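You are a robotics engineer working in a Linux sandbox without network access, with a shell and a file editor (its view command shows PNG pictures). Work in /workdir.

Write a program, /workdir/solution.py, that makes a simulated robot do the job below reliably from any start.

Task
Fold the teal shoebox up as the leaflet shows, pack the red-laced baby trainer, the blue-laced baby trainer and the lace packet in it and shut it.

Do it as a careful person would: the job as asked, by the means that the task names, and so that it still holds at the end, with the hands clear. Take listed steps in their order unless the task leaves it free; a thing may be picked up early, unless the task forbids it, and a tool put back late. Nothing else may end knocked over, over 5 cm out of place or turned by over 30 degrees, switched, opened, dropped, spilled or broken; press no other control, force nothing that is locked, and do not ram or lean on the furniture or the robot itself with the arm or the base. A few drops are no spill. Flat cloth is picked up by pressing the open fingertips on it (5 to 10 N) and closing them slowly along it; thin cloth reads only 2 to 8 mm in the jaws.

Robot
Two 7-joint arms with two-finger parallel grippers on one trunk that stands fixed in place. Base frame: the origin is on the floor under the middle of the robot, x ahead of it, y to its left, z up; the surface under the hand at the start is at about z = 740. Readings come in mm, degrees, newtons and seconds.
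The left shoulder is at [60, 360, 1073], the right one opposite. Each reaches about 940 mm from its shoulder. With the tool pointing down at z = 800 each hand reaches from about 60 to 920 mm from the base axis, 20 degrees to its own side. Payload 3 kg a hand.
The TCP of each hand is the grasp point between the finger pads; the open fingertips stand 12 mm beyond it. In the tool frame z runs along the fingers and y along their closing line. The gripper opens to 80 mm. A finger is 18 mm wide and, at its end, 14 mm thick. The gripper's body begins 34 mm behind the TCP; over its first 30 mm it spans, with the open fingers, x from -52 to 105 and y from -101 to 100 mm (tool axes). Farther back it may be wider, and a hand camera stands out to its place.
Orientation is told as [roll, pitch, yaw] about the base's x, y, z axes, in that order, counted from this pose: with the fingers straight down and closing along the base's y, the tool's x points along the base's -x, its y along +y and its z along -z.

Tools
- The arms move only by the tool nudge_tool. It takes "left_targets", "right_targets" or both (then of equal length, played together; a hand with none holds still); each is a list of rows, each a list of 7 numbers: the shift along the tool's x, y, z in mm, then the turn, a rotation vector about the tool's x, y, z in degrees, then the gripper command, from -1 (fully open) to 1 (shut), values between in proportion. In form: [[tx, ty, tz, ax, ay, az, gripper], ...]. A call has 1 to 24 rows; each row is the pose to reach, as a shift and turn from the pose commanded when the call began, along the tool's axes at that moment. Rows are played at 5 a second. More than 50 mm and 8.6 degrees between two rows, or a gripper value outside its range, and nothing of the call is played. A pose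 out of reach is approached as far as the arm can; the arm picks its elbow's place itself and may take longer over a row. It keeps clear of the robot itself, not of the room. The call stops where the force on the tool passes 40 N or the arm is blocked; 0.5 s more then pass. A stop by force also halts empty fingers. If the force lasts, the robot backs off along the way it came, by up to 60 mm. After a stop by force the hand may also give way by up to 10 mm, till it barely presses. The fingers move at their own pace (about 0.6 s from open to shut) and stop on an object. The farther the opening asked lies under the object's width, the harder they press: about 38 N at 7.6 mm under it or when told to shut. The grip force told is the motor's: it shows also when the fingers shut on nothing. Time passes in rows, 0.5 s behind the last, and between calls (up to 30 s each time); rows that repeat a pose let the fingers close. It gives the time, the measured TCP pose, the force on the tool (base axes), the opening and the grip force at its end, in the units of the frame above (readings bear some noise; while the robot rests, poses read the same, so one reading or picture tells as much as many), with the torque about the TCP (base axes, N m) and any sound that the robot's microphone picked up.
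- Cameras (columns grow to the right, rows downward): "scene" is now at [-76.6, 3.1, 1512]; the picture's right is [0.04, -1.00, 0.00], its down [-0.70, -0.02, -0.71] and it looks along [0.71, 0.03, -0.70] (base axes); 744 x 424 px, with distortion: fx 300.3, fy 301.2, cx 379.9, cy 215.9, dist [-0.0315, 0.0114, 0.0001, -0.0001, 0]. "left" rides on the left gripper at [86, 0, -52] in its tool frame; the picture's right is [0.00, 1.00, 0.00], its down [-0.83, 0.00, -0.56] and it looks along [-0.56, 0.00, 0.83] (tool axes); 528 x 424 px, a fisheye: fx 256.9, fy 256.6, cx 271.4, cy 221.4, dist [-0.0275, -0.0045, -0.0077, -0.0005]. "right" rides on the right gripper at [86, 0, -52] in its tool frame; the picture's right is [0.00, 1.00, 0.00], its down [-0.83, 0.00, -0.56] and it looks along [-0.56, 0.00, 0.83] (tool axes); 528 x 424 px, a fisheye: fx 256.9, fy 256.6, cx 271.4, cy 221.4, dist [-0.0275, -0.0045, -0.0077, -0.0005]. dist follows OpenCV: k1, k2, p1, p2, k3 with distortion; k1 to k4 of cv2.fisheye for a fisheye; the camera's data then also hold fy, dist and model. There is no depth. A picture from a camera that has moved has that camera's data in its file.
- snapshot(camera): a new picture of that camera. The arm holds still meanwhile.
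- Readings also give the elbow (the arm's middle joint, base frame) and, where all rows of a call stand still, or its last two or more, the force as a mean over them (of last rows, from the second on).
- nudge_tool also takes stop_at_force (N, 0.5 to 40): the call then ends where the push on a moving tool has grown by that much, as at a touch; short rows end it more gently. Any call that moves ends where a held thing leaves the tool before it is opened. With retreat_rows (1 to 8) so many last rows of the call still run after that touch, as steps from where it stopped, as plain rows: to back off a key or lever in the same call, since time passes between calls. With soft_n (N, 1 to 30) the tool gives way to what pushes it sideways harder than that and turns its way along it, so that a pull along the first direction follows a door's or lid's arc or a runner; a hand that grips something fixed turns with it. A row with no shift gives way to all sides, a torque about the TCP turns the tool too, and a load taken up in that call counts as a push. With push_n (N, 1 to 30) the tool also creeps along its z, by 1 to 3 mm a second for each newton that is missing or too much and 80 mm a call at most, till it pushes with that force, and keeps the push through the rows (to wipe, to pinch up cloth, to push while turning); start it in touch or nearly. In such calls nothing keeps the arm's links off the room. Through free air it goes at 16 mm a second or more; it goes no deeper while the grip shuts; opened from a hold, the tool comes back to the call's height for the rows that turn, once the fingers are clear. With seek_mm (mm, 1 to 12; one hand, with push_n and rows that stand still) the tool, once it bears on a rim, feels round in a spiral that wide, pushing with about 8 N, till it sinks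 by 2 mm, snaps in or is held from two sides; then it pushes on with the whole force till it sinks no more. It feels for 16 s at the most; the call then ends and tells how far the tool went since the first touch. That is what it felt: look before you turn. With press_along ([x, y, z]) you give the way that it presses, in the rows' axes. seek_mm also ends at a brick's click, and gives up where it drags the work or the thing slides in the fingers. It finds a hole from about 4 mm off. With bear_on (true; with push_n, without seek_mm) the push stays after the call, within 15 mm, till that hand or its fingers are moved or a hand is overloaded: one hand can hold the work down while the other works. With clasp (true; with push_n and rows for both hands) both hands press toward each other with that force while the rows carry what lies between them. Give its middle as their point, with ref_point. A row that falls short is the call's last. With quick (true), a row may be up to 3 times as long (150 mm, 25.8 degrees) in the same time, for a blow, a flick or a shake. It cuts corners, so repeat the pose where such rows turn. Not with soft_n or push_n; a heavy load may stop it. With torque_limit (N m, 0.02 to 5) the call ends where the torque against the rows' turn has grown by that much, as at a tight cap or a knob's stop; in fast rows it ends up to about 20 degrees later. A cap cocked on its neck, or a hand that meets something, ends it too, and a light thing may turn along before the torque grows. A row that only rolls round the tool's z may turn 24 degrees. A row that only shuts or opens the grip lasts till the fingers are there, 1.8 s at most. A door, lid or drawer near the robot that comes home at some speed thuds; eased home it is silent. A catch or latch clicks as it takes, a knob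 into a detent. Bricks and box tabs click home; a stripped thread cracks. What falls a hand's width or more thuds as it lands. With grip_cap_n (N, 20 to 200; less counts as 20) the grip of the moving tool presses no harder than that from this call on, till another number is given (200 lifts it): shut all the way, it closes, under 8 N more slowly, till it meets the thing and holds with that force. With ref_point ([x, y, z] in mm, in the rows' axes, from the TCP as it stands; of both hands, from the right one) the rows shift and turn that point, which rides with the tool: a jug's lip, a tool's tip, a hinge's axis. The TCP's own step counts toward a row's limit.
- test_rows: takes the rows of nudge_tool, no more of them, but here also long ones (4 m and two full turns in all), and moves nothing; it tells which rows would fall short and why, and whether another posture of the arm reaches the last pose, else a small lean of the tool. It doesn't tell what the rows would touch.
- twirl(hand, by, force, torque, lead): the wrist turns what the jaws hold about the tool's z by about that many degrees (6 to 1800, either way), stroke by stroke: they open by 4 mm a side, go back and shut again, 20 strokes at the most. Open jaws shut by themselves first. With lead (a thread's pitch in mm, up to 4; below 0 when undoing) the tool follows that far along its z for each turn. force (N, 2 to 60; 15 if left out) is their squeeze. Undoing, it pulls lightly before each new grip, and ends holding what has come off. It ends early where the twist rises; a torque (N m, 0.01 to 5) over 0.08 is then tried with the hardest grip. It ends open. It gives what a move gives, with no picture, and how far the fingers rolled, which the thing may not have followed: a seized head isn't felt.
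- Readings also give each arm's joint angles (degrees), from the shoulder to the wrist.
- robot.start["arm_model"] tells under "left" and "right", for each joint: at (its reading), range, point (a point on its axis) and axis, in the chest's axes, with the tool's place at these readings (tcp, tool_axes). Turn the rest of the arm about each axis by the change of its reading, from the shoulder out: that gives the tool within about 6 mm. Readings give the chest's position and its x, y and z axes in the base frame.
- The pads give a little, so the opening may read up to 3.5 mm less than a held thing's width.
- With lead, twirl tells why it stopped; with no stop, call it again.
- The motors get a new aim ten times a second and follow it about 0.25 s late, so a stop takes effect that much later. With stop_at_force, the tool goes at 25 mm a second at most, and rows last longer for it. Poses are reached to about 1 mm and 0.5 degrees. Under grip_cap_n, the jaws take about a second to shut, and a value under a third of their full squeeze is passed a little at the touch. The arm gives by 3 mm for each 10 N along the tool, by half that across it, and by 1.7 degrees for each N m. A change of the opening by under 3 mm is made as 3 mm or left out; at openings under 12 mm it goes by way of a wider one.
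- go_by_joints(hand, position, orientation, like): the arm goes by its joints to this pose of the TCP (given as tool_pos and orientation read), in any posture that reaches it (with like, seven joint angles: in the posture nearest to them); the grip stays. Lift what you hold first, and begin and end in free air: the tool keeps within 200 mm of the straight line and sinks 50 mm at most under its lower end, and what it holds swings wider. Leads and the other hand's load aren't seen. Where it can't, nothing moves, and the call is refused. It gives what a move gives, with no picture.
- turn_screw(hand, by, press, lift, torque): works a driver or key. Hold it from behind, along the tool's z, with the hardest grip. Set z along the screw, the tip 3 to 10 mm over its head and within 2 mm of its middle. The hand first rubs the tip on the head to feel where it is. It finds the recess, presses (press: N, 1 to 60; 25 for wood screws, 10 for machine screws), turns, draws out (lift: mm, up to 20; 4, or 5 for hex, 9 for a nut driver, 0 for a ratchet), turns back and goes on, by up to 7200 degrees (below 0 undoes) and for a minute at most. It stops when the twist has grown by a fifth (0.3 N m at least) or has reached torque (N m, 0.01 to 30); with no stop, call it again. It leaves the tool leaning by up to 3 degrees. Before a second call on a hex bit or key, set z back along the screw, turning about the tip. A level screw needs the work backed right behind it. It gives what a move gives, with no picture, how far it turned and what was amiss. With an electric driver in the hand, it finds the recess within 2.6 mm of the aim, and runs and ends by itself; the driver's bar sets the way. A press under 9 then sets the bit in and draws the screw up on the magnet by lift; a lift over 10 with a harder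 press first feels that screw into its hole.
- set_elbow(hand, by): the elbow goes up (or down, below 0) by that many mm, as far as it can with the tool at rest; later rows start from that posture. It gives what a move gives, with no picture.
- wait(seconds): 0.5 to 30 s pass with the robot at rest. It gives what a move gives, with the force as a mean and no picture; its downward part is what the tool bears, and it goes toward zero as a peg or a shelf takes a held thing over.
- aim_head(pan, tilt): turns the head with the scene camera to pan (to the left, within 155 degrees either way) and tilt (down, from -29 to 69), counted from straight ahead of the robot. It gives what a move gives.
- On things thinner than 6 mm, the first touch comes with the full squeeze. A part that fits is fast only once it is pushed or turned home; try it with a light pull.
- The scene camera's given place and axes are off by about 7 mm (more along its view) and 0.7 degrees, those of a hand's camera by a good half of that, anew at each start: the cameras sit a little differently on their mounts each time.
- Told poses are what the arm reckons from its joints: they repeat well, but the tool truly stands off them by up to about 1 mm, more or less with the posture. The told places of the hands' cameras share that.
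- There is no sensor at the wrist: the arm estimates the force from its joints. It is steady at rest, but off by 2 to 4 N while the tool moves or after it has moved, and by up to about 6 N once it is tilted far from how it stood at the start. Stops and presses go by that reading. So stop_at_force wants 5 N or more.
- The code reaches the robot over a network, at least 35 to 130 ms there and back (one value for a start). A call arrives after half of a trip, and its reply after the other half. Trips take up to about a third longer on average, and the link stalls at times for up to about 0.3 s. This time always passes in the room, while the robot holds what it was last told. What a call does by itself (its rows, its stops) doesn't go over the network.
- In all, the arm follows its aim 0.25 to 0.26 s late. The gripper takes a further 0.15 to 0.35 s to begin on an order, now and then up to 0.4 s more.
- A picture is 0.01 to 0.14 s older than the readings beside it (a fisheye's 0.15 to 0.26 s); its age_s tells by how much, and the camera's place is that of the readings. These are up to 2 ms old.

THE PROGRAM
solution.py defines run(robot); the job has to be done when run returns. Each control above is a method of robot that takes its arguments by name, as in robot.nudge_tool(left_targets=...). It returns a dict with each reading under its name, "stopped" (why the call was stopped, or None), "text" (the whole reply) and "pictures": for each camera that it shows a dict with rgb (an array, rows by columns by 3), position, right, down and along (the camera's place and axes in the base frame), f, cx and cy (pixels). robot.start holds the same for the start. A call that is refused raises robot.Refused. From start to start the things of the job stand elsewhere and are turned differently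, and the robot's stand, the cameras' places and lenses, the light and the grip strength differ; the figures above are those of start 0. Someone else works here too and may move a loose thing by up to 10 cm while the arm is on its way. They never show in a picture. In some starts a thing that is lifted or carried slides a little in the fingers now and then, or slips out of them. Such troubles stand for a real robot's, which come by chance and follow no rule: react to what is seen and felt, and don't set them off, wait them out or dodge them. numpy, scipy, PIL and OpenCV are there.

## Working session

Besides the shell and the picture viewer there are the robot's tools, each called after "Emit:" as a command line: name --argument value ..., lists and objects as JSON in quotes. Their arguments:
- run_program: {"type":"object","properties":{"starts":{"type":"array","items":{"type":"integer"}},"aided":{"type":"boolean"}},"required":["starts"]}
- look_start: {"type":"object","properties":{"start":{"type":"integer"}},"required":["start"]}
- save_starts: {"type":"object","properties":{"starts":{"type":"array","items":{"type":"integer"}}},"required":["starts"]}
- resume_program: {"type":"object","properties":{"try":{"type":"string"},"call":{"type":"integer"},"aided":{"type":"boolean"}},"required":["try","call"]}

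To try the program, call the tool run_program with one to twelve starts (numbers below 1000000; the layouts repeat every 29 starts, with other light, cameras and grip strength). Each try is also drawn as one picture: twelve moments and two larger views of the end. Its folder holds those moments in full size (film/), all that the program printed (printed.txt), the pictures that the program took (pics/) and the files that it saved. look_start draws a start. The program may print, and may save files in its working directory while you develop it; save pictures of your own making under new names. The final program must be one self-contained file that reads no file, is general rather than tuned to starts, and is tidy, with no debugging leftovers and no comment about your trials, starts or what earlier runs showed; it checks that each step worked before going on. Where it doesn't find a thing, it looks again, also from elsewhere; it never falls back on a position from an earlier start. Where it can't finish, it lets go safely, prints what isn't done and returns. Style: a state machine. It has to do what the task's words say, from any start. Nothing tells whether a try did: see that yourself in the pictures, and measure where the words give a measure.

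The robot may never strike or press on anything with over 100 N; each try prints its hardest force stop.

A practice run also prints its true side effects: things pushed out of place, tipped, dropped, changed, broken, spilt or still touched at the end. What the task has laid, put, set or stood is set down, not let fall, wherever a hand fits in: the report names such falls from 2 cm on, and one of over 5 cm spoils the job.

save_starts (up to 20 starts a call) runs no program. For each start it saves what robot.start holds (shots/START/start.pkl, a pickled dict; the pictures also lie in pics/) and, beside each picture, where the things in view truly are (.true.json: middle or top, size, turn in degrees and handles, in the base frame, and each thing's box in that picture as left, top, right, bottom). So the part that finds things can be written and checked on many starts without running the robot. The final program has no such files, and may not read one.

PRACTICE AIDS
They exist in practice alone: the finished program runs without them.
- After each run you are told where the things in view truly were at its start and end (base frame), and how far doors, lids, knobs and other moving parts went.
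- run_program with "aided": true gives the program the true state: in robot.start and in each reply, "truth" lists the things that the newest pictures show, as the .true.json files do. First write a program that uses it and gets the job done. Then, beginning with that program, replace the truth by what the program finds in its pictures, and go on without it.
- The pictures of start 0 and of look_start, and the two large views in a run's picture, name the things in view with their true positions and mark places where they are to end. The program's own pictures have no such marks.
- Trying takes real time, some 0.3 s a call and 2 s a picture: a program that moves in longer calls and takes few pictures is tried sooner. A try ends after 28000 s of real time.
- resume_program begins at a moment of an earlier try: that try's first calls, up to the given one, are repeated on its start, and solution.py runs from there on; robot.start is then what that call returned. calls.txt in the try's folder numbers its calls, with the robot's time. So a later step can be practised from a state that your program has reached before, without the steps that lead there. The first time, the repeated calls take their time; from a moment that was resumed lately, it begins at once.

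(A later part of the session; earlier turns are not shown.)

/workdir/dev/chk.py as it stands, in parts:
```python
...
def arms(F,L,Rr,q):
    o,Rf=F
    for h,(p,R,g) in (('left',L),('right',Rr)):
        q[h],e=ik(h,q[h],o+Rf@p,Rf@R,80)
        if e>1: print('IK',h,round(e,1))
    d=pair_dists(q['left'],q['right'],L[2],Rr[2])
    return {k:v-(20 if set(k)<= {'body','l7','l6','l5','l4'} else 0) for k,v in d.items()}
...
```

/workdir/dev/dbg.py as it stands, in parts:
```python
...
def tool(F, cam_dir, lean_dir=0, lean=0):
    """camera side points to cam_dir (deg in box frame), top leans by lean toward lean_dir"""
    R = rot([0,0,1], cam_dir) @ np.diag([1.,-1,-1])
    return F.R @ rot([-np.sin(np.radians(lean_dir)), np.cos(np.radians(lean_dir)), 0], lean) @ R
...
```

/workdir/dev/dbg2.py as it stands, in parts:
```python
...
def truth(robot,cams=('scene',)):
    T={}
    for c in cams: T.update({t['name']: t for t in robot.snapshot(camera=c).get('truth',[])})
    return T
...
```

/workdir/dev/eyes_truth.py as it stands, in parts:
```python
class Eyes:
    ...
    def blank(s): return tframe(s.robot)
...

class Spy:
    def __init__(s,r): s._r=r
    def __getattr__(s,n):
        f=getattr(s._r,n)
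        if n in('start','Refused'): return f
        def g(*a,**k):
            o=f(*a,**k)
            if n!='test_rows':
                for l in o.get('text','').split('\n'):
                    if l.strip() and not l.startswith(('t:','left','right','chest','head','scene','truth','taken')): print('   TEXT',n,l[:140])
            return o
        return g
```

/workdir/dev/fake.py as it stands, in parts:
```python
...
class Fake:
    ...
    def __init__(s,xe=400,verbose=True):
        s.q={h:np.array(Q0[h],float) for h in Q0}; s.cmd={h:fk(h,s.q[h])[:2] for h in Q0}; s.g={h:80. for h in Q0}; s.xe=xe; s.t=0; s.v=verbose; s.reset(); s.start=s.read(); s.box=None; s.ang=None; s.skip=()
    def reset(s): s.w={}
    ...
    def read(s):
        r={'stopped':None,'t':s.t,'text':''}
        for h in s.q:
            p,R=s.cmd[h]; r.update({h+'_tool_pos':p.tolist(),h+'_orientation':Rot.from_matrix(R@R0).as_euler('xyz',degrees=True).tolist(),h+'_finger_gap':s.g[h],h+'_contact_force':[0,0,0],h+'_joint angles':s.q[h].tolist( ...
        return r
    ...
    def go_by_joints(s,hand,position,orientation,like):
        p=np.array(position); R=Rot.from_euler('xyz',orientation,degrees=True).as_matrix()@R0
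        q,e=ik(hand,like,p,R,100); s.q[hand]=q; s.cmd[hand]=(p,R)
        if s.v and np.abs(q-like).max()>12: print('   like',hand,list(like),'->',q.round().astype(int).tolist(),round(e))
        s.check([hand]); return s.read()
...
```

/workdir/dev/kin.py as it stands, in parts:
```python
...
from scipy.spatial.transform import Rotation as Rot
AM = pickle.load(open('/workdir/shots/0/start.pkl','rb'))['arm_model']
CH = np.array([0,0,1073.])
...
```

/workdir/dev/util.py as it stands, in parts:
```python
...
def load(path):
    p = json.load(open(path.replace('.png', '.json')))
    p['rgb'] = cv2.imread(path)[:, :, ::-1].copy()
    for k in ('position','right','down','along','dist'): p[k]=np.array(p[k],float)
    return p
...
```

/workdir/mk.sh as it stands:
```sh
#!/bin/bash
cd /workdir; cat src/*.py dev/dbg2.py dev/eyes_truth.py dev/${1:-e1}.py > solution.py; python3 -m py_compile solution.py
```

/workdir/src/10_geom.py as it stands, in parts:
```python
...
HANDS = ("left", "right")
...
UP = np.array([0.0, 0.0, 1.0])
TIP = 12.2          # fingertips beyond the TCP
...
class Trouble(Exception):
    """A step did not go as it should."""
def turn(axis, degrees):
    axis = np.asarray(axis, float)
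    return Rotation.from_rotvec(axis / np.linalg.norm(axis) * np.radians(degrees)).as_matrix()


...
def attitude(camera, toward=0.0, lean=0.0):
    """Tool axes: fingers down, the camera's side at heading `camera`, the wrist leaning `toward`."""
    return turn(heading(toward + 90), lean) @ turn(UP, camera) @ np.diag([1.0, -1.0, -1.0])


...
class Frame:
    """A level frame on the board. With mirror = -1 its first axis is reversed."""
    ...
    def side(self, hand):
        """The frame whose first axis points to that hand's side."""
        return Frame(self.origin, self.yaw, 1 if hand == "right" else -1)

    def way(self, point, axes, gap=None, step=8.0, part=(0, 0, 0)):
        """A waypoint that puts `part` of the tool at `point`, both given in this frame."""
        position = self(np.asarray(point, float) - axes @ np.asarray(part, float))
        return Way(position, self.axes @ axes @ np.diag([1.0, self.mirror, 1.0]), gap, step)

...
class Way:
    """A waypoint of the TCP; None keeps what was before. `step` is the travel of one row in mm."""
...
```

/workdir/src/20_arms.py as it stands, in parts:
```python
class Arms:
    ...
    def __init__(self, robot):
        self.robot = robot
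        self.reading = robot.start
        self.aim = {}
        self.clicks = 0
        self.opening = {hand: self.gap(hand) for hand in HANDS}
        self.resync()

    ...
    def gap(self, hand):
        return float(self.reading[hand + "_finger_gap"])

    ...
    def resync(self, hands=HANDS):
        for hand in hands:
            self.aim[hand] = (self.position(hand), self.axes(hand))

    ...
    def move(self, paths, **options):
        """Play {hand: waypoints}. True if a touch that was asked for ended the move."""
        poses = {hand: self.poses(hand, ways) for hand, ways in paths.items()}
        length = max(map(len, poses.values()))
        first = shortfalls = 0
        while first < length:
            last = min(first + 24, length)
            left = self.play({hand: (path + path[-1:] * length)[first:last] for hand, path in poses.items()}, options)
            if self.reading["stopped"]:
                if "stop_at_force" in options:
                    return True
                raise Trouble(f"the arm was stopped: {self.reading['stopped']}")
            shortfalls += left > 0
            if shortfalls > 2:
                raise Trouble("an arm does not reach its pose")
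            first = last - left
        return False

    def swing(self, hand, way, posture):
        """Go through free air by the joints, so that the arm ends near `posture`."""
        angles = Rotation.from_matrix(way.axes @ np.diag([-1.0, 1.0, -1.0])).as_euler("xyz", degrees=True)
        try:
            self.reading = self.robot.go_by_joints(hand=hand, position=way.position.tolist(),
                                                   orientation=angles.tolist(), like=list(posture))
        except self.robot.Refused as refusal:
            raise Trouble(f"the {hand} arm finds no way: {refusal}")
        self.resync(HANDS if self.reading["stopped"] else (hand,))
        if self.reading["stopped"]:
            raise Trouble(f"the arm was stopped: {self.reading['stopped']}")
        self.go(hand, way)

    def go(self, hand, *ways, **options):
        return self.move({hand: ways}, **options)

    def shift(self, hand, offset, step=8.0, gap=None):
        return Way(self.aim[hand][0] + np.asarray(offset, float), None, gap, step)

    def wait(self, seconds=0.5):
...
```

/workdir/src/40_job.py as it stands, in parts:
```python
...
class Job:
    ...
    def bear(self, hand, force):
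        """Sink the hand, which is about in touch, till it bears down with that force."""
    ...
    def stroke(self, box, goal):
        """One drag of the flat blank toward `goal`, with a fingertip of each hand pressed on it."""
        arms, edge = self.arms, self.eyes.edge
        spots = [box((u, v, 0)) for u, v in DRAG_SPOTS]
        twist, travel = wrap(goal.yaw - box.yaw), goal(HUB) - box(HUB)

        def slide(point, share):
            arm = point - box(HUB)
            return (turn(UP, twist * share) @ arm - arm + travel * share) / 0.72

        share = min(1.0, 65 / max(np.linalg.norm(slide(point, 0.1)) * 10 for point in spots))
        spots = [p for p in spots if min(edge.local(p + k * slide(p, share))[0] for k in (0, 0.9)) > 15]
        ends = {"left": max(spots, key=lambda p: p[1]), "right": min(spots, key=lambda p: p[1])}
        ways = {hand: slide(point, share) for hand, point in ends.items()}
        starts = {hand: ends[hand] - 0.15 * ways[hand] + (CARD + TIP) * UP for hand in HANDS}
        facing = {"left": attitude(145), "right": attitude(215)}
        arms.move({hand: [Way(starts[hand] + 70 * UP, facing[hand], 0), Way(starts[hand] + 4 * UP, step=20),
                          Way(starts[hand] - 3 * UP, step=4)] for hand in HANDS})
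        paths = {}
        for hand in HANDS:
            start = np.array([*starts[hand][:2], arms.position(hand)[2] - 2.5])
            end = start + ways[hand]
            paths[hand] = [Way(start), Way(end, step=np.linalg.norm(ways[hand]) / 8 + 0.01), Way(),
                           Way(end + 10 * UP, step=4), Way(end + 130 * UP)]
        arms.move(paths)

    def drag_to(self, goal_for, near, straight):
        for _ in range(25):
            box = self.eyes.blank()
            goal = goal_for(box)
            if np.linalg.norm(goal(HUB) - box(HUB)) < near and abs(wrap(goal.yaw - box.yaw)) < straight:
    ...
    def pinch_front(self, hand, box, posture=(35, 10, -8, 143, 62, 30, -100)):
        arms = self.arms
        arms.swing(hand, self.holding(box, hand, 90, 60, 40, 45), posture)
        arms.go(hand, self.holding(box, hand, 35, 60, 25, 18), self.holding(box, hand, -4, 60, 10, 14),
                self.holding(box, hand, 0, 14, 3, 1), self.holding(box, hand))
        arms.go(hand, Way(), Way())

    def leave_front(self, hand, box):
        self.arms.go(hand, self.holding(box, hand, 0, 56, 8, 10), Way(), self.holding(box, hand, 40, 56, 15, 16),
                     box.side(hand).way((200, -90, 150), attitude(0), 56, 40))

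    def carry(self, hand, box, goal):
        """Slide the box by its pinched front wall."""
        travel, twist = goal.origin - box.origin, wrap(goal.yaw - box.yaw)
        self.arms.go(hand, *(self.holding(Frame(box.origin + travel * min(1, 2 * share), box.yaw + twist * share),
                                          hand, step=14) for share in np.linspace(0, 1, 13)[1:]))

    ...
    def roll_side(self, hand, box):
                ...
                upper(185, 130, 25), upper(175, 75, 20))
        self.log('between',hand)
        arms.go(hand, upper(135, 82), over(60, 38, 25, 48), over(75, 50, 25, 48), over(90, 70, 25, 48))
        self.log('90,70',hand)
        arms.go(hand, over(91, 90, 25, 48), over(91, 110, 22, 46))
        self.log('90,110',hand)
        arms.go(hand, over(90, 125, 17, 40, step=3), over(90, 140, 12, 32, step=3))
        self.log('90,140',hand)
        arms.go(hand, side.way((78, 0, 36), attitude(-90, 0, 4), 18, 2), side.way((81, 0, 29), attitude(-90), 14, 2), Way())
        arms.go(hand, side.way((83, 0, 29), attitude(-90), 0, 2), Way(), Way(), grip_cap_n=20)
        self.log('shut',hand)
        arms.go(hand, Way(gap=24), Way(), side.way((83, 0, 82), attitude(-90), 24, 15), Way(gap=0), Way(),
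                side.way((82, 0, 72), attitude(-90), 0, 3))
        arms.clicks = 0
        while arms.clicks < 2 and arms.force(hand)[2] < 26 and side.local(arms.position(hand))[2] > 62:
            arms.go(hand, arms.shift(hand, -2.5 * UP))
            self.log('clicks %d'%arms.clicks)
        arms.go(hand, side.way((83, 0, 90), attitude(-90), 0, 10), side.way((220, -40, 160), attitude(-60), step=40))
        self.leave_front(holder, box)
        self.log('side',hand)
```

Emit:
resume_program --try "038_start3" --call 13 --aided true

```text
start 3: the program ran to its end; ended at 25 s after 5 calls; force stops 0; side effects: baby box left front ear is still touched; baby box flap is still touched; picture: runs/041_start3/film.png
truly, at the start (base frame, mm): teal shoebox middle [680.0, -37.0, 747.0], turned 41.0 degrees; red-laced baby trainer middle [777.0, 185.0, 766.0], turned -89.0 degrees; teal shoebox inside top [677.0, -34.0, 748.0], turned 41.0 degrees; blue-laced baby trainer middle [790.0, -276.0, 766.0], turned -108.0 degrees; lace packet middle [542.0, -349.0, 755.0], turned 110.0 degrees; teal shoebox tuck flap middle [518.0, 151.0, 747.0], turned to 0.0 degrees (shut 90.0, open 0.0); teal shoebox lid middle [571.0, 90.0, 747.0], turned to 0.0 degrees (shut 90.0, open 0.0); teal shoebox left lid wing middle [494.0, 27.0, 747.0], turned to 0.0 degrees (shut 90.0, open 0.0); teal shoebox right lid wing middle [644.0, 156.0, 747.0], turned to 0.0 degrees (shut 90.0, open 0.0); teal shoebox back wall middle [625.0, 27.0, 747.0], turned to -0.0 degrees (shut 90.0, open 0.0); teal shoebox left front ear middle [652.0, -170.0, 747.0], turned to -0.0 degrees (shut 90.0, open 0.0); teal shoebox left back ear middle [544.0, -45.0, 747.0], turned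 to 0.0 degrees (shut 90.0, open 0.0); teal shoebox left inner wall middle [547.0, -152.0, 747.0], turned to -0.0 degrees (shut 90.0, open 0.0); teal shoebox right back ear middle [708.0, 96.0, 747.0], turned to 0.0 degrees (shut 90.0, open 0.0); packing kit board middle [664.0, 4.0, 743.0], turned -90.0 degrees; teal shoebox left wall top middle [570.0, -132.0, 747.0], turned to -0.0 degrees (shut 90.0, open 0.0)
truly, at the end (base frame, mm): teal shoebox middle [564.0, -43.0, 747.0], turned -2.0 degrees; red-laced baby trainer middle [777.0, 185.0, 766.0], turned -89.0 degrees; teal shoebox inside top [564.0, -39.0, 748.0], turned -2.0 degrees; blue-laced baby trainer middle [790.0, -276.0, 766.0], turned -108.0 degrees; lace packet middle [542.0, -349.0, 755.0], turned 110.0 degrees; teal shoebox left front ear middle [454.0, -123.0, 747.0], turned to -0.1 degrees (shut 90.0, open 0.0); teal shoebox tuck flap middle [570.0, 205.0, 747.0], turned to 0.0 degrees (shut 90.0, open 0.0); teal shoebox left outer wall middle [449.0, -40.0, 747.0], turned to -0.0 degrees (shut 90.0, open 0.0); teal shoebox lid middle [568.0, 125.0, 747.0], turned to -0.0 degrees (shut 90.0, open 0.0); teal shoebox left wall top middle [419.0, -39.0, 747.0], turned to 0.0 degrees (shut 90.0, open 0.0); teal shoebox right lid wing middle [667.0, 124.0, 747.0], turned to 0.0 degrees (shut 90.0, open 0.0); teal shoebox left inner wall middle [388.0, -38.0, 747.0], turned to 0.0 degrees (shut 90.0, open 0.0); teal shoebox front wall middle [562.0, -127.0, 747.0], turned to 0.0 degrees (shut 90.0, open 0.0); teal shoebox left lid wing middle [470.0, 129.0, 747.0], turned to 0.0 degrees (shut 90.0, open 0.0); teal shoebox left back ear middle [458.0, 43.0, 747.0], turned to 0.0 degrees (shut 90.0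, open 0.0); teal shoebox back wall middle [566.0, 42.0, 747.0], turned to -0.0 degrees (shut 90.0, open 0.0)
truly, parts that move: teal shoebox tuck flap turns from 90 (shut) to 0 (open) degrees: 0 at the start, 0 to 0 on the way, 0 at the end; teal shoebox lid turns from 90 (shut) to 0 (open) degrees: 0 at the start, 0 to 0 on the way, -0 at the end; teal shoebox left lid wing turns from 90 (shut) to 0 (open) degrees: 0 at the start, 0 to 0 on the way, 0 at the end; teal shoebox right lid wing turns from 90 (shut) to 0 (open) degrees: 0 at the start, 0 to 0 on the way, 0 at the end; teal shoebox back wall turns from 90 (shut) to 0 (open) degrees: -0 at the start, -0 to -0 on the way, -0 at the end; teal shoebox left front ear turns from 90 (shut) to 0 (open) degrees: -0 at the start, -0.1 to -0 on the way, -0.1 at the end; teal shoebox left back ear turns from 90 (shut) to 0 (open) degrees: 0 at the start, 0 to 0 on the way, 0 at the end; teal shoebox left inner wall turns from 90 (shut) to 0 (open) degrees: -0 at the start, -0 to -0 on the way, 0 at the end
pressed t 21.7 | l e[0.0, 0.0, 0.0] F[-1, 3, 8] g0.0 | r e[0.0, 0.0, 0.0] F[-4, -1, 11] g0.0
[546.5 202.2 759.9] [ 501.  -151.3  760. ]
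q [13, 30, 4, 133, -7, 18, -12] [17, 28, 6, 137, -11, 16, -1]
[583. -46. 746.] 13.0 [ 20.26834432 250.04936356  13.9       ] [-103.58569133  -84.15518137   14.        ]
{'left': array([ 0.99930845, -0.03718357,  0.        ]), 'right': array([-0.82926643,  0.55885346,  0.        ])}
d t 22.9 | l e[0.4, 1.3, 2.3] F[-5, 6, 12] g0.0 | r e[2.9, -2.6, 2.8] F[5, -9, 15] g0.0
[566.9 202.8 759.7]
d t 23.9 | l e[-0.4, 0.2, 2.6] F[-6, 3, 15] g0.0 | r e[2.7, -1.7, 2.6] F[3, -6, 14] g0.0
[586.1 200.9 760. ]
d t 24.9 | l e[-1.0, -1.1, 2.2] F[-7, 0, 13] g0.0 | r e[3.1, -0.3, 2.6] F[8, -4, 13] g0.0
[605.5 198.9 759.6]
[564. -43. 746.] -2.0
```

```bash
cd /workdir
cat > src/18_chain.py <<'E'


class Chain:
    """The kinematics of one arm."""

    def __init__(self, model, chest):
        self.points, self.axes = np.array(model["point"], float) + chest, np.array(model["axis"], float)
        self.zero, self.limits = np.array(model["at"], float), np.array(model["range"], float).T
        self.tool = np.array(model["tcp"], float) + chest, np.array(model["tool_axes"], float).T

    def forward(self, angles):
        """The tool's position and axes, and the point and direction of every joint."""
        axes, shift, points, directions = np.eye(3), np.zeros(3), [], []
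        for point, axis, angle in zip(self.points, self.axes, angles - self.zero):
            points.append(axes @ point + shift)
            directions.append(axes @ axis)
            bend = turn(axis, angle)
            axes, shift = axes @ bend, axes @ (point - bend @ point) + shift
        return axes @ self.tool[0] + shift, axes @ self.tool[1], np.array(points), np.array(directions)

    def solve(self, way, seed, margin=3.0):
        """Joint angles near `seed` that reach the waypoint, or None."""
        angles = np.array(seed, float)
        for _ in range(60):
            position, axes, points, directions = self.forward(angles)
            error = np.r_[(way.position - position) / 300, Rotation.from_matrix(way.axes @ axes.T).as_rotvec()]
            if np.linalg.norm(error) < 2e-3:
                return angles
            slopes = np.vstack([np.cross(directions, position - points).T / 300, directions.T])
            error *= min(1, 0.3 / np.linalg.norm(error))
            step = slopes.T @ np.linalg.solve(slopes @ slopes.T + 1e-4 * np.eye(6), error)
            angles = np.clip(angles + np.degrees(step), self.limits[0] + margin, self.limits[1] - margin)
        return None
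E
python - <<'E'
s=open('src/20_arms.py').read()
i=s.index("    def swing("); j=s.index("    def go(")
s=s[:i]+'''    def swing(self, hand, way, posture):
        """Go through free air by the joints, so that the arm ends near `posture`."""
        angles = Rotation.from_matrix(way.axes @ np.diag([-1.0, 1.0, -1.0])).as_euler("xyz", degrees=True)
        for swivel in (0, 5, -5, 12, -12):
            like = self.chains[hand].solve(way, posture + swivel * np.array([-1, 0, 1, 0, 0, 0, 0]))
            if like is None:
                continue
            try:
                self.reading = self.robot.go_by_joints(hand=hand, position=way.position.tolist(),
                                                       orientation=angles.tolist(), like=like.tolist())
            except self.robot.Refused:
                continue
            self.resync(HANDS if self.reading["stopped"] else (hand,))
            if self.reading["stopped"]:
                raise Trouble(f"the arm was stopped: {self.reading['stopped']}")
            break
        self.go(hand, way)

'''+s[j:]
s=s.replace("""        self.aim = {}
""","""        self.chains = {hand: Chain(robot.start["arm_model"][hand], np.array(robot.start["chest position"]))
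                       for hand in HANDS}
        self.aim = {}
""")
open('src/20_arms.py','w').write(s)
s=open('src/40_job.py').read()
s=s.replace("""        arms.move(paths)

    def drag_to""","""        try:
            arms.move(paths)
        except Trouble:
            arms.move({hand: [arms.shift(hand, 10 * UP, 4), arms.shift(hand, 130 * UP, 40)] for hand in HANDS})

    def drag_to""")
open('src/40_job.py','w').write(s)
s=open('dev/fake.py').read()
s=s.replace("s.start=s.read();","s.start=dict(s.read(),**{'arm_model':AM,'chest position':[0,0,1073.]});")
open('dev/fake.py','w').write(s)
s=open('dev/eyes_truth.py').read()
s=s.replace("class Spy:\n    def __init__(s,r): s._r=r","""class Spy:
    def __init__(s,r):
        s._r=r; s.start=dict(r.start)
        if 'arm_model' not in s.start: s.start['arm_model']=pickle.load(open('/workdir/shots/8/start.pkl','rb'))['arm_model']""")
s+='''
def thing(robot,name,cams=('scene','left','right')):
    for c in cams:
        t=truth(robot,(c,)).get(name)
        if t: return Frame([*t['centre'][:2],746],t['yaw'])
'''
open('dev/eyes_truth.py','w').write(s)
import pickle,numpy as np
for k in (0,8,3):
    d=pickle.load(open(f'shots/{k}/start.pkl','rb')); print(d['chest position'],d['chest axes'],np.round(d['arm_model']['left']['point'][0],1))
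E
cat > dev/e1.py <<'E'


EDGE_X=396
def run(robot):
    robot=Spy(robot)
    J=Job(robot); log=J.log; quiet=lambda *a:None; arms=J.arms; J.log=quiet
    arms.opening['left']=0
    box=J.eyes.blank()
    J.roll_side('right',box); log('right')
    box=J.eyes.blank()
    J.pinch_front('right',box); goal=Frame(J.eyes.edge((105,-40,0)),-90); J.carry('right',box,goal)
    J.log=lambda t,*a: log(t) if t.startswith(('hooked','90,140','shut','clicks')) else None
    J.roll_side('left',goal); log('left')
    S=thing(robot,'red-laced baby trainer'); print(S.origin,S.yaw)
    c=90 if np.cos(np.radians(S.yaw+90-180))>0 else -90
    arms.swing('left',S.way((0,0,110),attitude(c),80),(10,11,5,120,0,50,0)); robot.snapshot(camera='left')
    arms.go('left',S.way((-60,0,70),attitude(c,180,0),80,30)); robot.snapshot(camera='left')
    for v in (-38,0,38):
        out=[]
        for w in (45,35,25,15):
            arms.go('left',S.way((0,v,60),attitude(c),80,30),S.way((0,v,w),attitude(c),80,15))
            arms.go('left',Way(gap=0),grip_cap_n=20); out.append(round(arms.gap('left'),1)); arms.go('left',Way(gap=80))
        arms.go('left',S.way((0,v,62),attitude(c),80,30),Way(gap=0),Way(),Way(),Way())
        arms.go('left',S.way((0,v,20),attitude(c),0,3),stop_at_force=5); 
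        print('v',v,'gaps at tips 33,23,13,3',out,'top',round(arms.position('left')[2]-746-TIP,1))
        arms.go('left',S.way((0,v,62),attitude(c),0,15),Way(gap=80),Way())
    arms.go('left',S.way((0,0,150),attitude(c),80,30))
E
./mk.sh e1
```

```text
[0.0, -0.1, 1073.0] [[1.0, 0.0, 0.0], [0.0, 1.0, 0.0], [0.0, 0.0, 1.0]] [ 60. 360.   0.]
[-0.0, -0.0, 1073.1] [[1.0, 0.0, 0.0], [0.0, 1.0, 0.0], [0.0, 0.0, 1.0]] [ 60. 360.   0.]
[-0.2, 0.1, 1073.0] [[1.0, 0.0004, 0.0], [-0.0004, 1.0, 0.0], [0.0, 0.0, 1.0]] [ 60. 360.   0.]
```

Emit:
resume_program --try "033_start8" --call 142 --aided true

```text
start 8: the program crashed; ended at 307 s after 23 calls; force stops 1, the hardest at 48 N; side effects: baby box front is still touched; baby box right inner is still touched; picture: runs/042_start8/film.png
truly, at the start (base frame, mm): teal shoebox middle [541.0, 43.0, 747.0], turned -90.0 degrees; red-laced baby trainer middle [655.0, 284.0, 766.0], turned -127.0 degrees; teal shoebox inside top [545.0, 43.0, 748.0], turned -90.0 degrees; blue-laced baby trainer middle [715.0, -229.0, 766.0], turned -158.0 degrees; lace packet middle [492.0, -322.0, 755.0], turned -6.0 degrees; teal shoebox left wall top middle [540.0, 188.0, 747.0], turned to -0.0 degrees (shut 90.0, open 0.0); teal shoebox left outer wall middle [540.0, 157.0, 747.0], turned to 0.0 degrees (shut 90.0, open 0.0); teal shoebox left inner wall middle [540.0, 219.0, 747.0], turned to -0.0 degrees (shut 90.0, open 0.0); teal shoebox left back ear middle [623.0, 151.0, 747.0], turned to 0.0 degrees (shut 90.0, open 0.0); teal shoebox left front ear middle [457.0, 151.0, 747.0], turned to -0.0 degrees (shut 90.0, open 0.0); teal shoebox right inner wall middle [542.0, -133.0, 747.0], turned to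 -0.0 degrees (shut 90.0, open 0.0); teal shoebox right wall top middle [541.0, -102.0, 747.0], turned to -0.0 degrees (shut 90.0, open 0.0); teal shoebox back wall middle [625.0, 43.0, 747.0], turned to -0.0 degrees (shut 90.0, open 0.0); packing kit board middle [616.0, 43.0, 743.0], turned -90.0 degrees; teal shoebox left lid wing middle [710.0, 143.0, 747.0], turned to 0.0 degrees (shut 90.0, open 0.0); teal shoebox right outer wall middle [541.0, -71.0, 747.0], turned to 0.0 degrees (shut 90.0, open 0.0)
truly, at the end (base frame, mm): teal shoebox middle [496.0, 101.0, 747.0], turned -90.0 degrees; red-laced baby trainer middle [656.0, 284.0, 766.0], turned -127.0 degrees; teal shoebox inside top [500.0, 101.0, 748.0], turned -90.0 degrees; blue-laced baby trainer middle [716.0, -229.0, 766.0], turned -158.0 degrees; lace packet middle [492.0, -322.0, 755.0], turned -6.0 degrees; teal shoebox right inner wall middle [497.0, 15.0, 803.0], turned to 66.0 degrees (shut 90.0, open 0.0); teal shoebox left front ear middle [464.0, 184.0, 774.0], turned to 91.7 degrees (shut 90.0, open 0.0); teal shoebox right wall top middle [497.0, -13.0, 798.0], turned to 49.7 degrees (shut 90.0, open 0.0); teal shoebox right outer wall middle [497.0, 0.0, 772.0], turned to 58.7 degrees (shut 90.0, open 0.0); teal shoebox right front ear middle [465.0, 18.0, 774.0], turned to 91.5 degrees (shut 90.0, open 0.0); teal shoebox front wall middle [440.0, 101.0, 775.0], turned to 89.4 degrees (shut 90.0, open 0.0); teal shoebox right lid wing middle [556.0, 3.0, 861.0], turned to 1.5 degrees (shut 90.0, open 0.0); teal shoebox left outer wall middle [496.0, 216.0, 747.0], turned to 0.7 degrees (shut 90.0, open 0.0); teal shoebox left back ear middle [529.0, 187.0, 776.0], turned to 83.9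 degrees (shut 90.0, open 0.0); teal shoebox back wall middle [554.0, 101.0, 776.0], turned to 86.0 degrees (shut 90.0, open 0.0); teal shoebox lid middle [556.0, 101.0, 859.0], turned to 4.1 degrees (shut 90.0, open 0.0)
truly, parts that move: teal shoebox left wall top turns from 90 (shut) to 0 (open) degrees: -0 at the start, -0.1 to -0 on the way, -0.1 at the end; teal shoebox left outer wall turns from 90 (shut) to 0 (open) degrees: 0 at the start, 0 to 9.7 on the way, 0.7 at the end; teal shoebox left inner wall turns from 90 (shut) to 0 (open) degrees: -0 at the start, -0 to 0.1 on the way, 0.1 at the end; teal shoebox left back ear turns from 90 (shut) to 0 (open) degrees: 0 at the start, 0 to 83.9 on the way, 83.9 at the end; teal shoebox left front ear turns from 90 (shut) to 0 (open) degrees: -0 at the start, -0 to 91.8 on the way, 91.7 at the end; teal shoebox right inner wall turns from 90 (shut) to 0 (open) degrees: -0 at the start, -0 to 78.7 on the way, 66 at the end; teal shoebox right wall top turns from 90 (shut) to 0 (open) degrees: -0 at the start, -0 to 94.9 on the way, 49.7 at the end; teal shoebox back wall turns from 90 (shut) to 0 (open) degrees: -0 at the start, -0 to 87.6 on the way, 86 at the end
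   TEXT nudge_tool stops so far: 1, the hardest at 48 N
   TEXT nudge_tool stopped in row 1 (right hand): the force on the tool passed its limit at 48 N (the readings are from after the stop); the commanded pose is 
TROUBLE the arm was stopped: stopped in row 1 (right hand): the force on the tool passed its limit at 48 N (the readings are from after the stop); the commanded pose is now the measured one
q [45, 19, -17, 145, 85, 28, -141] [49, 29, -7, 121, 8, 30, 35]
 t 306.7 | l e[0.0, 0.0, 0.0] F[-1, 2, 1] g1.9 | r e[0.0, 0.0, 0.0] F[0, -2, 4] g0.0
right near row 0 of 1 [495.1  25.  818. ] every row is in reach
Traceback (most recent call last):
  File "solution.py", line 628, in run
    J.roll_side('right',box); log('right')
    ~~~~~~~~~~~^^^^^^^^^^^^^
  File "solution.py", line 546, in roll_side
    arms.go(hand, arms.shift(hand, -2.5 * UP))
    ~~~~~~~^^^^^^^^^^^^^^^^^^^^^^^^^^^^^^^^^^^
  File "solution.py", line 281, in go
    return self.move({hand: ways}, **options)
           ~~~~~~~~~^^^^^^^^^^^^^^^^^^^^^^^^^
  File "solution.py", line 592, in _move2
    try: return _move(s,paths,**o)
                ~~~~~^^^^^^^^^^^^^
  File "solution.py", line 255, in move
    raise Trouble(f"the arm was stopped: {self.reading['stopped']}")
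<run_path>.Trouble: the arm was stopped: stopped in row 1 (right hand): the force on the tool passed its limit at 48 N (the readings are from after the stop); the commanded pose is now the measured one
```

```bash
cd /workdir
python - <<'E'
s=open('src/40_job.py').read()
i=s.index("        arms.go(hand, side.way((83, 0, 29), attitude(-90), 0, 2)"); j=s.index("        arms.go(hand, side.way((83, 0, 90)")
s=s[:i]+'''        arms.go(hand, side.way((83, 0, 29), attitude(-90), 0, 2), Way(), Way(), Way())
        self.log('shut',hand)
        if arms.gap(hand) > 9:
            raise Trouble("the inner wall is not down")
        arms.go(hand, Way(gap=24), Way(), side.way((83, 0, 82), attitude(-90), 24, 15), Way(gap=0), Way(),
                side.way((82, 0, 71), attitude(-90), 0, 3))
        arms.clicks = 0
        for force in (10, 17, 24, 30):
            if arms.clicks < 2:
                self.bear(hand, force)
                self.log('clicks %d'%arms.clicks)
'''+s[j:]
open('src/40_job.py','w').write(s)
s=open('src/20_arms.py').read()
s=s.replace("""        if self.reading["stopped"]:
            self.resync()
            return 0
        if all(""","""        if self.reading["stopped"]:
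            self.resync()
            return 0
        if all(""")
s=s.replace("""                if "stop_at_force" in options:
                    return True""","""                if "stop_at_force" in options or "left the tool" in self.reading["stopped"]:
                    return True""")
open('src/20_arms.py','w').write(s)
E
sed -i "s/J.roll_side('right',box); log('right')/J.log=lambda t,*a: log(t) if t.startswith(('shut','clicks')) else None; J.roll_side('right',box); log('right')/" dev/e1.py; ./mk.sh e1
```

```text
(no output)
```

Emit:
resume_program --try "033_start8" --call 142 --aided true

```text
start 8: the program crashed; ended at 376 s after 71 calls; force stops 1, the hardest at 60 N; side effects: baby box front is still touched; baby box left roll is still touched; picture: runs/043_start8/film.png
truly, at the start (base frame, mm): teal shoebox middle [541.0, 43.0, 747.0], turned -90.0 degrees; red-laced baby trainer middle [655.0, 284.0, 766.0], turned -127.0 degrees; teal shoebox inside top [545.0, 43.0, 748.0], turned -90.0 degrees; blue-laced baby trainer middle [715.0, -229.0, 766.0], turned -158.0 degrees; lace packet middle [492.0, -322.0, 755.0], turned -6.0 degrees; teal shoebox left wall top middle [540.0, 188.0, 747.0], turned to -0.0 degrees (shut 90.0, open 0.0); teal shoebox left outer wall middle [540.0, 157.0, 747.0], turned to 0.0 degrees (shut 90.0, open 0.0); teal shoebox left inner wall middle [540.0, 219.0, 747.0], turned to -0.0 degrees (shut 90.0, open 0.0); teal shoebox left back ear middle [623.0, 151.0, 747.0], turned to 0.0 degrees (shut 90.0, open 0.0); teal shoebox left front ear middle [457.0, 151.0, 747.0], turned to -0.0 degrees (shut 90.0, open 0.0); teal shoebox right inner wall middle [542.0, -133.0, 747.0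], turned to -0.0 degrees (shut 90.0, open 0.0); teal shoebox right wall top middle [541.0, -102.0, 747.0], turned to -0.0 degrees (shut 90.0, open 0.0); teal shoebox back wall middle [625.0, 43.0, 747.0], turned to -0.0 degrees (shut 90.0, open 0.0); packing kit board middle [616.0, 43.0, 743.0], turned -90.0 degrees; teal shoebox left lid wing middle [710.0, 143.0, 747.0], turned to 0.0 degrees (shut 90.0, open 0.0); teal shoebox right outer wall middle [541.0, -71.0, 747.0], turned to 0.0 degrees (shut 90.0, open 0.0)
truly, at the end (base frame, mm): teal shoebox middle [501.0, -39.0, 747.0], turned -90.0 degrees; red-laced baby trainer middle [656.0, 284.0, 766.0], turned -127.0 degrees; teal shoebox inside top [505.0, -39.0, 748.0], turned -90.0 degrees; blue-laced baby trainer middle [716.0, -229.0, 766.0], turned -158.0 degrees; lace packet middle [492.0, -322.0, 755.0], turned -6.0 degrees; teal shoebox left wall top middle [501.0, 44.0, 804.0], turned to 95.9 degrees (shut 90.0, open 0.0); teal shoebox left inner wall middle [501.0, 41.0, 775.0], turned to 83.4 degrees (shut 90.0, open 0.0); teal shoebox left outer wall middle [501.0, 46.0, 776.0], turned to 90.0 degrees (shut 90.0, open 0.0); teal shoebox left back ear middle [533.0, 44.0, 774.0], turned to 89.6 degrees (shut 90.0, open 0.0); teal shoebox left front ear middle [470.0, 44.0, 774.0], turned to 90.6 degrees (shut 90.0, open 0.0); teal shoebox front wall middle [445.0, -39.0, 775.0], turned to 90.0 degrees (shut 90.0, open 0.0); teal shoebox right wall top middle [501.0, -123.0, 804.0], turned to 94.8 degrees (shut 90.0, open 0.0); teal shoebox right outer wall middle [501.0, -125.0, 776.0], turned to 89.5 degrees (shut 90.0, open 0.0); teal shoebox left lid wing middle [556.0, 59.0, 861.0], turned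 to 0.0 degrees (shut 90.0, open 0.0); teal shoebox lid middle [556.0, -39.0, 859.0], turned to 2.2 degrees (shut 90.0, open 0.0); teal shoebox back wall middle [557.0, -39.0, 776.0], turned to 89.3 degrees (shut 90.0, open 0.0)
truly, parts that move: teal shoebox left wall top turns from 90 (shut) to 0 (open) degrees: -0 at the start, -0.1 to 103.6 on the way, 95.9 at the end; teal shoebox left outer wall turns from 90 (shut) to 0 (open) degrees: 0 at the start, 0 to 90.5 on the way, 90 at the end; teal shoebox left inner wall turns from 90 (shut) to 0 (open) degrees: -0 at the start, -0 to 92.3 on the way, 83.4 at the end; teal shoebox left back ear turns from 90 (shut) to 0 (open) degrees: 0 at the start, 0 to 90.3 on the way, 89.6 at the end; teal shoebox left front ear turns from 90 (shut) to 0 (open) degrees: -0 at the start, -0 to 91.8 on the way, 90.6 at the end; teal shoebox right inner wall turns from 90 (shut) to 0 (open) degrees: -0 at the start, -0 to 93.1 on the way, 84.4 at the end; teal shoebox right wall top turns from 90 (shut) to 0 (open) degrees: -0 at the start, -0 to 95.9 on the way, 94.8 at the end; teal shoebox back wall turns from 90 (shut) to 0 (open) degrees: -0 at the start, -0 to 89.3 on the way, 89.3 at the end
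 Lwtop=104 lid=4 Routw=90 Rwtop=95
   TEXT nudge_tool heard: click, click
>> shut t363 lF[-2,6,16]g7 rF[3,-3,-1]g2 ([501.0, -40.0, 747.0], -90.0, 0) Bw=88 Fw=90 LBe=90 LFe=90 Linw=92 Loutw=90 Lwtop=88 Routw=90 Rwtop=95
>> clicks 0 t369 lF[-4,2,8]g0 rF[2,-1,1]g2 ([501.0, -40.0, 747.0], -90.0, 0) Bw=89 Fw=90 LBe=90 LFe=90 Linw=92 Loutw=90 Lwtop=88 lid=3 Routw=90 Rwtop=95
>> clicks 0 t371 lF[-6,3,14]g0 rF[3,-1,-1]g2 ([501.0, -40.0, 747.0], -90.0, 0) Bw=89 Fw=90 LBe=90 LFe=90 Linw=92 Loutw=90 Lwtop=88 lid=3 Routw=90 Rwtop=95
>> clicks 0 t373 lF[-8,5,21]g0 rF[3,-1,-2]g2 ([501.0, -40.0, 747.0], -90.0, 0) Bw=89 Fw=90 LBe=90 LFe=90 Linw=86 Loutw=90 Lwtop=94 lid=3 Routw=90 Rwtop=95
   TEXT nudge_tool stops so far: 1, the hardest at 60 N
   TEXT nudge_tool stopped in row 1 (left hand): the force on the tool passed its limit at 60 N (the readings are from after the stop); the commanded pose is n
TROUBLE the arm was stopped: stopped in row 1 (left hand): the force on the tool passed its limit at 60 N (the readings are from after the stop); the commanded pose is now the measured one
q [41, 25, -5, 128, 5, 27, 33] [28, 21, 7, 140, 80, 19, -132]
 t 376.0 | l e[0.0, 0.0, 0.0] F[-2, -2, 6] g9.6 | r e[0.0, 0.0, 0.0] F[2, 1, 1] g1.9
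left near row 0 of 1 [502.   38.3 817.3] every row is in reach
Traceback (most recent call last):
  File "solution.py", line 635, in run
    J.roll_side('left',goal); log('left')
    ~~~~~~~~~~~^^^^^^^^^^^^^
  File "solution.py", line 549, in roll_side
    self.bear(hand, force)
    ~~~~~~~~~^^^^^^^^^^^^^
  File "solution.py", line 315, in bear
    arms.go(hand, arms.shift(hand, -UP * np.clip(lacking / 4.5, -3, 3.5)))
    ~~~~~~~^^^^^^^^^^^^^^^^^^^^^^^^^^^^^^^^^^^^^^^^^^^^^^^^^^^^^^^^^^^^^^^
  File "solution.py", line 281, in go
    return self.move({hand: ways}, **options)
           ~~~~~~~~~^^^^^^^^^^^^^^^^^^^^^^^^^
  File "solution.py", line 595, in _move2
    try: return _move(s,paths,**o)
                ~~~~~^^^^^^^^^^^^^
  File "solution.py", line 255, in move
    raise Trouble(f"the arm was stopped: {self.reading['stopped']}")
<run_path>.Trouble: the arm was stopped: stopped in row 1 (left hand): the force on the tool passed its limit at 60 N (the readings are from after the stop); the commanded pose is now the measured one
```

```bash
cd /workdir && head -14 runs/043_start8/printed.txt | cut -c1-230; tail -32 runs/043_start8/calls.txt | tr '\n' ';'
```

```text
   TEXT nudge_tool heard: click, click
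>> shut t297 lF[-2,5,8]g2 rF[3,-2,9]g7 ([496.0, 102.0, 747.0], -89.0, 0) Bw=86 Fw=89 LBe=84 LFe=92 RBe=90 RFe=90 Rinw=93 Routw=90 Rwtop=87
>> clicks 0 t304 lF[-1,4,7]g2 rF[0,0,9]g0 ([495.0, 101.0, 747.0], -90.0, 0) Bw=87 Fw=90 LBe=84 LFe=92 RBe=90 RFe=90 Rinw=93 Routw=90 Rwtop=87
>> clicks 0 t306 lF[-2,4,8]g2 rF[-2,-2,15]g0 ([495.0, 101.0, 747.0], -90.0, 0) Bw=87 Fw=90 LBe=84 LFe=92 RBe=90 RFe=90 Rinw=92 Routw=90 Rwtop=88
>> clicks 0 t308 lF[-1,3,7]g2 rF[-5,-4,22]g0 ([495.0, 101.0, 747.0], -90.0, 0) Bw=87 Fw=90 LBe=84 LFe=92 RBe=90 RFe=90 Rinw=86 Routw=90 Rwtop=95
>> clicks 0 t311 lF[-1,3,7]g2 rF[-7,-6,29]g0 ([495.0, 101.0, 747.0], -90.0, 0) Bw=87 Fw=90 LBe=84 LFe=92 RBe=90 RFe=90 Rinw=84 Routw=90 Rwtop=96
>> right t317  ([493.0, 100.0, 747.0], -90.0, 0) LFe=92 RBe=90 RFe=90 Rinw=84 Routw=90 Rwtop=95
>> hooked t341 rF[2,-1,2]g2 ([501.0, -40.0, 748.0], -90.0, 0) Bw=87 Fw=90 LBe=84 LFe=92 Linw=6 Loutw=14 Lwtop=7 lid=4 Routw=90 Rwtop=95
>> 90,140 t359 rF[2,-2,0]g2 ([500.0, -40.0, 747.0], -90.0, 0) Bw=87 Fw=90 LBe=90 LFe=91 Linw=31 Loutw=90 Lwtop=104 lid=4 Routw=90 Rwtop=95
   TEXT nudge_tool heard: click, click
>> shut t363 lF[-2,6,16]g7 rF[3,-3,-1]g2 ([501.0, -40.0, 747.0], -90.0, 0) Bw=88 Fw=90 LBe=90 LFe=90 Linw=92 Loutw=90 Lwtop=88 Routw=90 Rwtop=95
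>> clicks 0 t369 lF[-4,2,8]g0 rF[2,-1,1]g2 ([501.0, -40.0, 747.0], -90.0, 0) Bw=89 Fw=90 LBe=90 LFe=90 Linw=92 Loutw=90 Lwtop=88 lid=3 Routw=90 Rwtop=95
>> clicks 0 t371 lF[-6,3,14]g0 rF[3,-1,-1]g2 ([501.0, -40.0, 747.0], -90.0, 0) Bw=89 Fw=90 LBe=90 LFe=90 Linw=92 Loutw=90 Lwtop=88 lid=3 Routw=90 Rwtop=95
>> clicks 0 t373 lF[-8,5,21]g0 rF[3,-1,-2]g2 ([501.0, -40.0, 747.0], -90.0, 0) Bw=89 Fw=90 LBe=90 LFe=90 Linw=86 Loutw=90 Lwtop=94 lid=3 Routw=90 Rwtop=95
182 329.6 s nudge_tool;183 332.6 s go_by_joints;184 333.9 s nudge_tool;185 335.5 s nudge_tool;186 338.5 s nudge_tool;187 341.1 s nudge_tool;188 341.2 s snapshot;189 344.6 s nudge_tool;190 347.2 s nudge_tool;191 351.4 s nudge_tool;192 356.0 s nudge_tool;193 357.4 s nudge_tool;194 358.7 s nudge_tool;195 358.8 s snapshot;196 361.0 s nudge_tool;197 362.9 s nudge_tool;198 363.0 s snapshot;199 367.6 s nudge_tool;200 368.4 s nudge_tool;201 369.3 s nudge_tool;202 369.3 s snapshot;203 370.1 s nudge_tool;204 370.9 s nudge_tool;205 371.0 s snapshot;206 371.8 s nudge_tool;207 372.6 s nudge_tool;208 372.7 s snapshot;209 373.5 s nudge_tool;210 374.3 s nudge_tool;211 375.1 s nudge_tool;212 376.0 s nudge_tool;213 376.0 s test_rows;
```

```bash
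cd /workdir
python - <<'E'
s=open('src/40_job.py').read()
i=s.index("        arms.go(hand, side.way((78, 0, 36)")
s=s[:i]+'''        self.lock_side(hand, box)
        self.leave_front(holder, box)
        self.log('side',hand)

    def lock_side(self, hand, box):
        """Squeeze the double wall between the jaws, and press it down, till both tabs have clicked."""
        arms, side, down = self.arms, box.side(hand), attitude(-90)
        arms.clicks = 0
        arms.go(hand, side.way((78, 0, 36), attitude(-90, 0, 4), 18, 2), side.way((81, 0, 29), down, 14, 2), Way())
        arms.go(hand, side.way((83, 0, 29), down, 0, 2), Way(), Way(), Way())
        self.log('shut',hand)
        if arms.gap(hand) > 9:
            raise Trouble("the inner wall is not down")
        arms.go(hand, Way(gap=24), Way(), side.way((83, 0, 82), down, 24, 15))
        if arms.clicks < 2:
            arms.go(hand, Way(gap=0), Way(), side.way((82, 0, 71), down, 0, 3))
            for force in (9, 14, 19):
                if arms.clicks < 2:
                    self.bear(hand, force)
        arms.go(hand, side.way((83, 0, 90), down, step=10), side.way((220, -40, 160), attitude(-60), step=40))
        if arms.clicks < 2:
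            raise Trouble("the tabs have not clicked")
'''
open('src/40_job.py','w').write(s)
s=open('dev/e1.py').read()
i=s.index("    arms.opening['left']=0"); j=s.index("    S=thing(")
s=s[:i]+'''    arms.opening={'left':0,'right':0}; box=Frame([501,-40,746],-90); side=box.side('left'); down=attitude(-90)
    arms.go('left', Way(gap=24), Way(), side.way((83, 0, 82), down, 24, 15),side.way((83, 0, 90), down, step=10), side.way((220, -40, 160), attitude(-60), step=40))
    J.leave_front('right',box); log('box')
'''+s[j:]
open('dev/e1.py','w').write(s)
E
./mk.sh e1
```

```text
(no output)
```

Emit:
resume_program --try "043_start8" --call 197 --aided true

```text
start 8: the program crashed; ended at 415 s after 28 calls; force stops 1, the hardest at 40 N; side effects: none; picture: runs/044_start8/film.png
truly, at the start (base frame, mm): teal shoebox middle [541.0, 43.0, 747.0], turned -90.0 degrees; red-laced baby trainer middle [655.0, 284.0, 766.0], turned -127.0 degrees; teal shoebox inside top [545.0, 43.0, 748.0], turned -90.0 degrees; blue-laced baby trainer middle [715.0, -229.0, 766.0], turned -158.0 degrees; lace packet middle [492.0, -322.0, 755.0], turned -6.0 degrees; teal shoebox left wall top middle [540.0, 188.0, 747.0], turned to -0.0 degrees (shut 90.0, open 0.0); teal shoebox left outer wall middle [540.0, 157.0, 747.0], turned to 0.0 degrees (shut 90.0, open 0.0); teal shoebox left inner wall middle [540.0, 219.0, 747.0], turned to -0.0 degrees (shut 90.0, open 0.0); teal shoebox left back ear middle [623.0, 151.0, 747.0], turned to 0.0 degrees (shut 90.0, open 0.0); teal shoebox left front ear middle [457.0, 151.0, 747.0], turned to -0.0 degrees (shut 90.0, open 0.0); teal shoebox right inner wall middle [542.0, -133.0, 747.0], turned to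 -0.0 degrees (shut 90.0, open 0.0); teal shoebox right wall top middle [541.0, -102.0, 747.0], turned to -0.0 degrees (shut 90.0, open 0.0); teal shoebox back wall middle [625.0, 43.0, 747.0], turned to -0.0 degrees (shut 90.0, open 0.0); packing kit board middle [616.0, 43.0, 743.0], turned -90.0 degrees; teal shoebox left lid wing middle [710.0, 143.0, 747.0], turned to 0.0 degrees (shut 90.0, open 0.0); teal shoebox right outer wall middle [541.0, -71.0, 747.0], turned to 0.0 degrees (shut 90.0, open 0.0)
truly, at the end (base frame, mm): teal shoebox middle [500.0, -39.0, 747.0], turned -90.0 degrees; red-laced baby trainer middle [655.0, 285.0, 765.0], turned -126.0 degrees; teal shoebox inside top [504.0, -39.0, 748.0], turned -90.0 degrees; blue-laced baby trainer middle [716.0, -229.0, 766.0], turned -158.0 degrees; lace packet middle [492.0, -322.0, 755.0], turned -6.0 degrees; teal shoebox right wall top middle [500.0, -123.0, 804.0], turned to 94.8 degrees (shut 90.0, open 0.0); teal shoebox right lid wing middle [553.0, -138.0, 861.0], turned to 1.4 degrees (shut 90.0, open 0.0); teal shoebox right outer wall middle [500.0, -125.0, 776.0], turned to 89.5 degrees (shut 90.0, open 0.0); teal shoebox right inner wall middle [500.0, -120.0, 776.0], turned to 84.5 degrees (shut 90.0, open 0.0); teal shoebox front wall middle [444.0, -39.0, 775.0], turned to 90.0 degrees (shut 90.0, open 0.0); teal shoebox tuck flap middle [549.0, -39.0, 939.0], turned to 0.7 degrees (shut 90.0, open 0.0); teal shoebox lid middle [554.0, -39.0, 859.0], turned to 3.5 degrees (shut 90.0, open 0.0); packing kit board middle [617.0, 43.0, 743.0], turned -90.0 degrees; teal shoebox left lid wing middle [554.0, 60.0, 861.0], turned to 0.0 degrees (shut 90.0, open 0.0); teal shoebox back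 wall middle [556.0, -39.0, 776.0], turned to 89.3 degrees (shut 90.0, open 0.0); teal shoebox left outer wall middle [500.0, 47.0, 776.0], turned to 89.6 degrees (shut 90.0, open 0.0)
truly, parts that move: teal shoebox left wall top turns from 90 (shut) to 0 (open) degrees: -0 at the start, -0.1 to 103.6 on the way, 88.2 at the end; teal shoebox left outer wall turns from 90 (shut) to 0 (open) degrees: 0 at the start, 0 to 90.5 on the way, 89.6 at the end; teal shoebox left inner wall turns from 90 (shut) to 0 (open) degrees: -0 at the start, -0 to 92.3 on the way, 92.2 at the end; teal shoebox left back ear turns from 90 (shut) to 0 (open) degrees: 0 at the start, 0 to 90.3 on the way, 89.5 at the end; teal shoebox left front ear turns from 90 (shut) to 0 (open) degrees: -0 at the start, -0 to 91.8 on the way, 89.5 at the end; teal shoebox right inner wall turns from 90 (shut) to 0 (open) degrees: -0 at the start, -0 to 93.1 on the way, 84.5 at the end; teal shoebox right wall top turns from 90 (shut) to 0 (open) degrees: -0 at the start, -0 to 95.9 on the way, 94.8 at the end; teal shoebox back wall turns from 90 (shut) to 0 (open) degrees: -0 at the start, -0 to 89.3 on the way, 89.3 at the end
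>> box t370  ([500.0, -39.0, 747.0], -90.0, 0) LBe=90 LFe=90 Linw=92 Loutw=90 Lwtop=88 RBe=90 RFe=90 Rinw=84 Routw=90 Rwtop=95
[656. 284. 746.] -127.0
   TEXT nudge_tool stopped in row 6 (left hand): the force on the tool changed by as much as was asked; the commanded pose now lies on the row's line, as far a
v -38 gaps at tips 33,23,13,3 [21.4, 23.0, 25.9, 25.6] top 37.9
   TEXT nudge_tool stopped in row 1 (left hand): the held thing left the tool; the commanded pose is now the measured one
   TEXT nudge_tool stops so far: 1, the hardest at 40 N
   TEXT nudge_tool stopped in row 1 (left hand): the force on the tool passed its limit at 40 N (the readings are from after the stop); the commanded pose is n
TROUBLE the arm was stopped: stopped in row 1 (left hand): the force on the tool passed its limit at 40 N (the readings are from after the stop); the commanded pose is now the measured one
q [3, 34, 4, 114, -4, 32, -27] [22, -10, -3, 161, 0, 29, -71]
 t 415.4 | l e[0.0, 0.0, 0.0] F[-1, 1, 2] g1.3 | r e[0.0, 0.0, 0.0] F[2, -1, -1] g55.7
left near row 0 of 1 [656.2 283.9 794.6] every row is in reach
Traceback (most recent call last):
  File "solution.py", line 647, in run
    arms.go('left',Way(gap=0),grip_cap_n=20); out.append(round(arms.gap('left'),1)); arms.go('left',Way(gap=80))
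                                                                                     ~~~~~~~^^^^^^^^^^^^^^^^^^^^
  File "solution.py", line 281, in go
    return self.move({hand: ways}, **options)
           ~~~~~~~~~^^^^^^^^^^^^^^^^^^^^^^^^^
  File "solution.py", line 602, in _move2
    try: return _move(s,paths,**o)
                ~~~~~^^^^^^^^^^^^^
  File "solution.py", line 255, in move
    raise Trouble(f"the arm was stopped: {self.reading['stopped']}")
<run_path>.Trouble: the arm was stopped: stopped in row 1 (left hand): the force on the tool passed its limit at 40 N (the readings are from after the stop); the commanded pose is now the measured one
```

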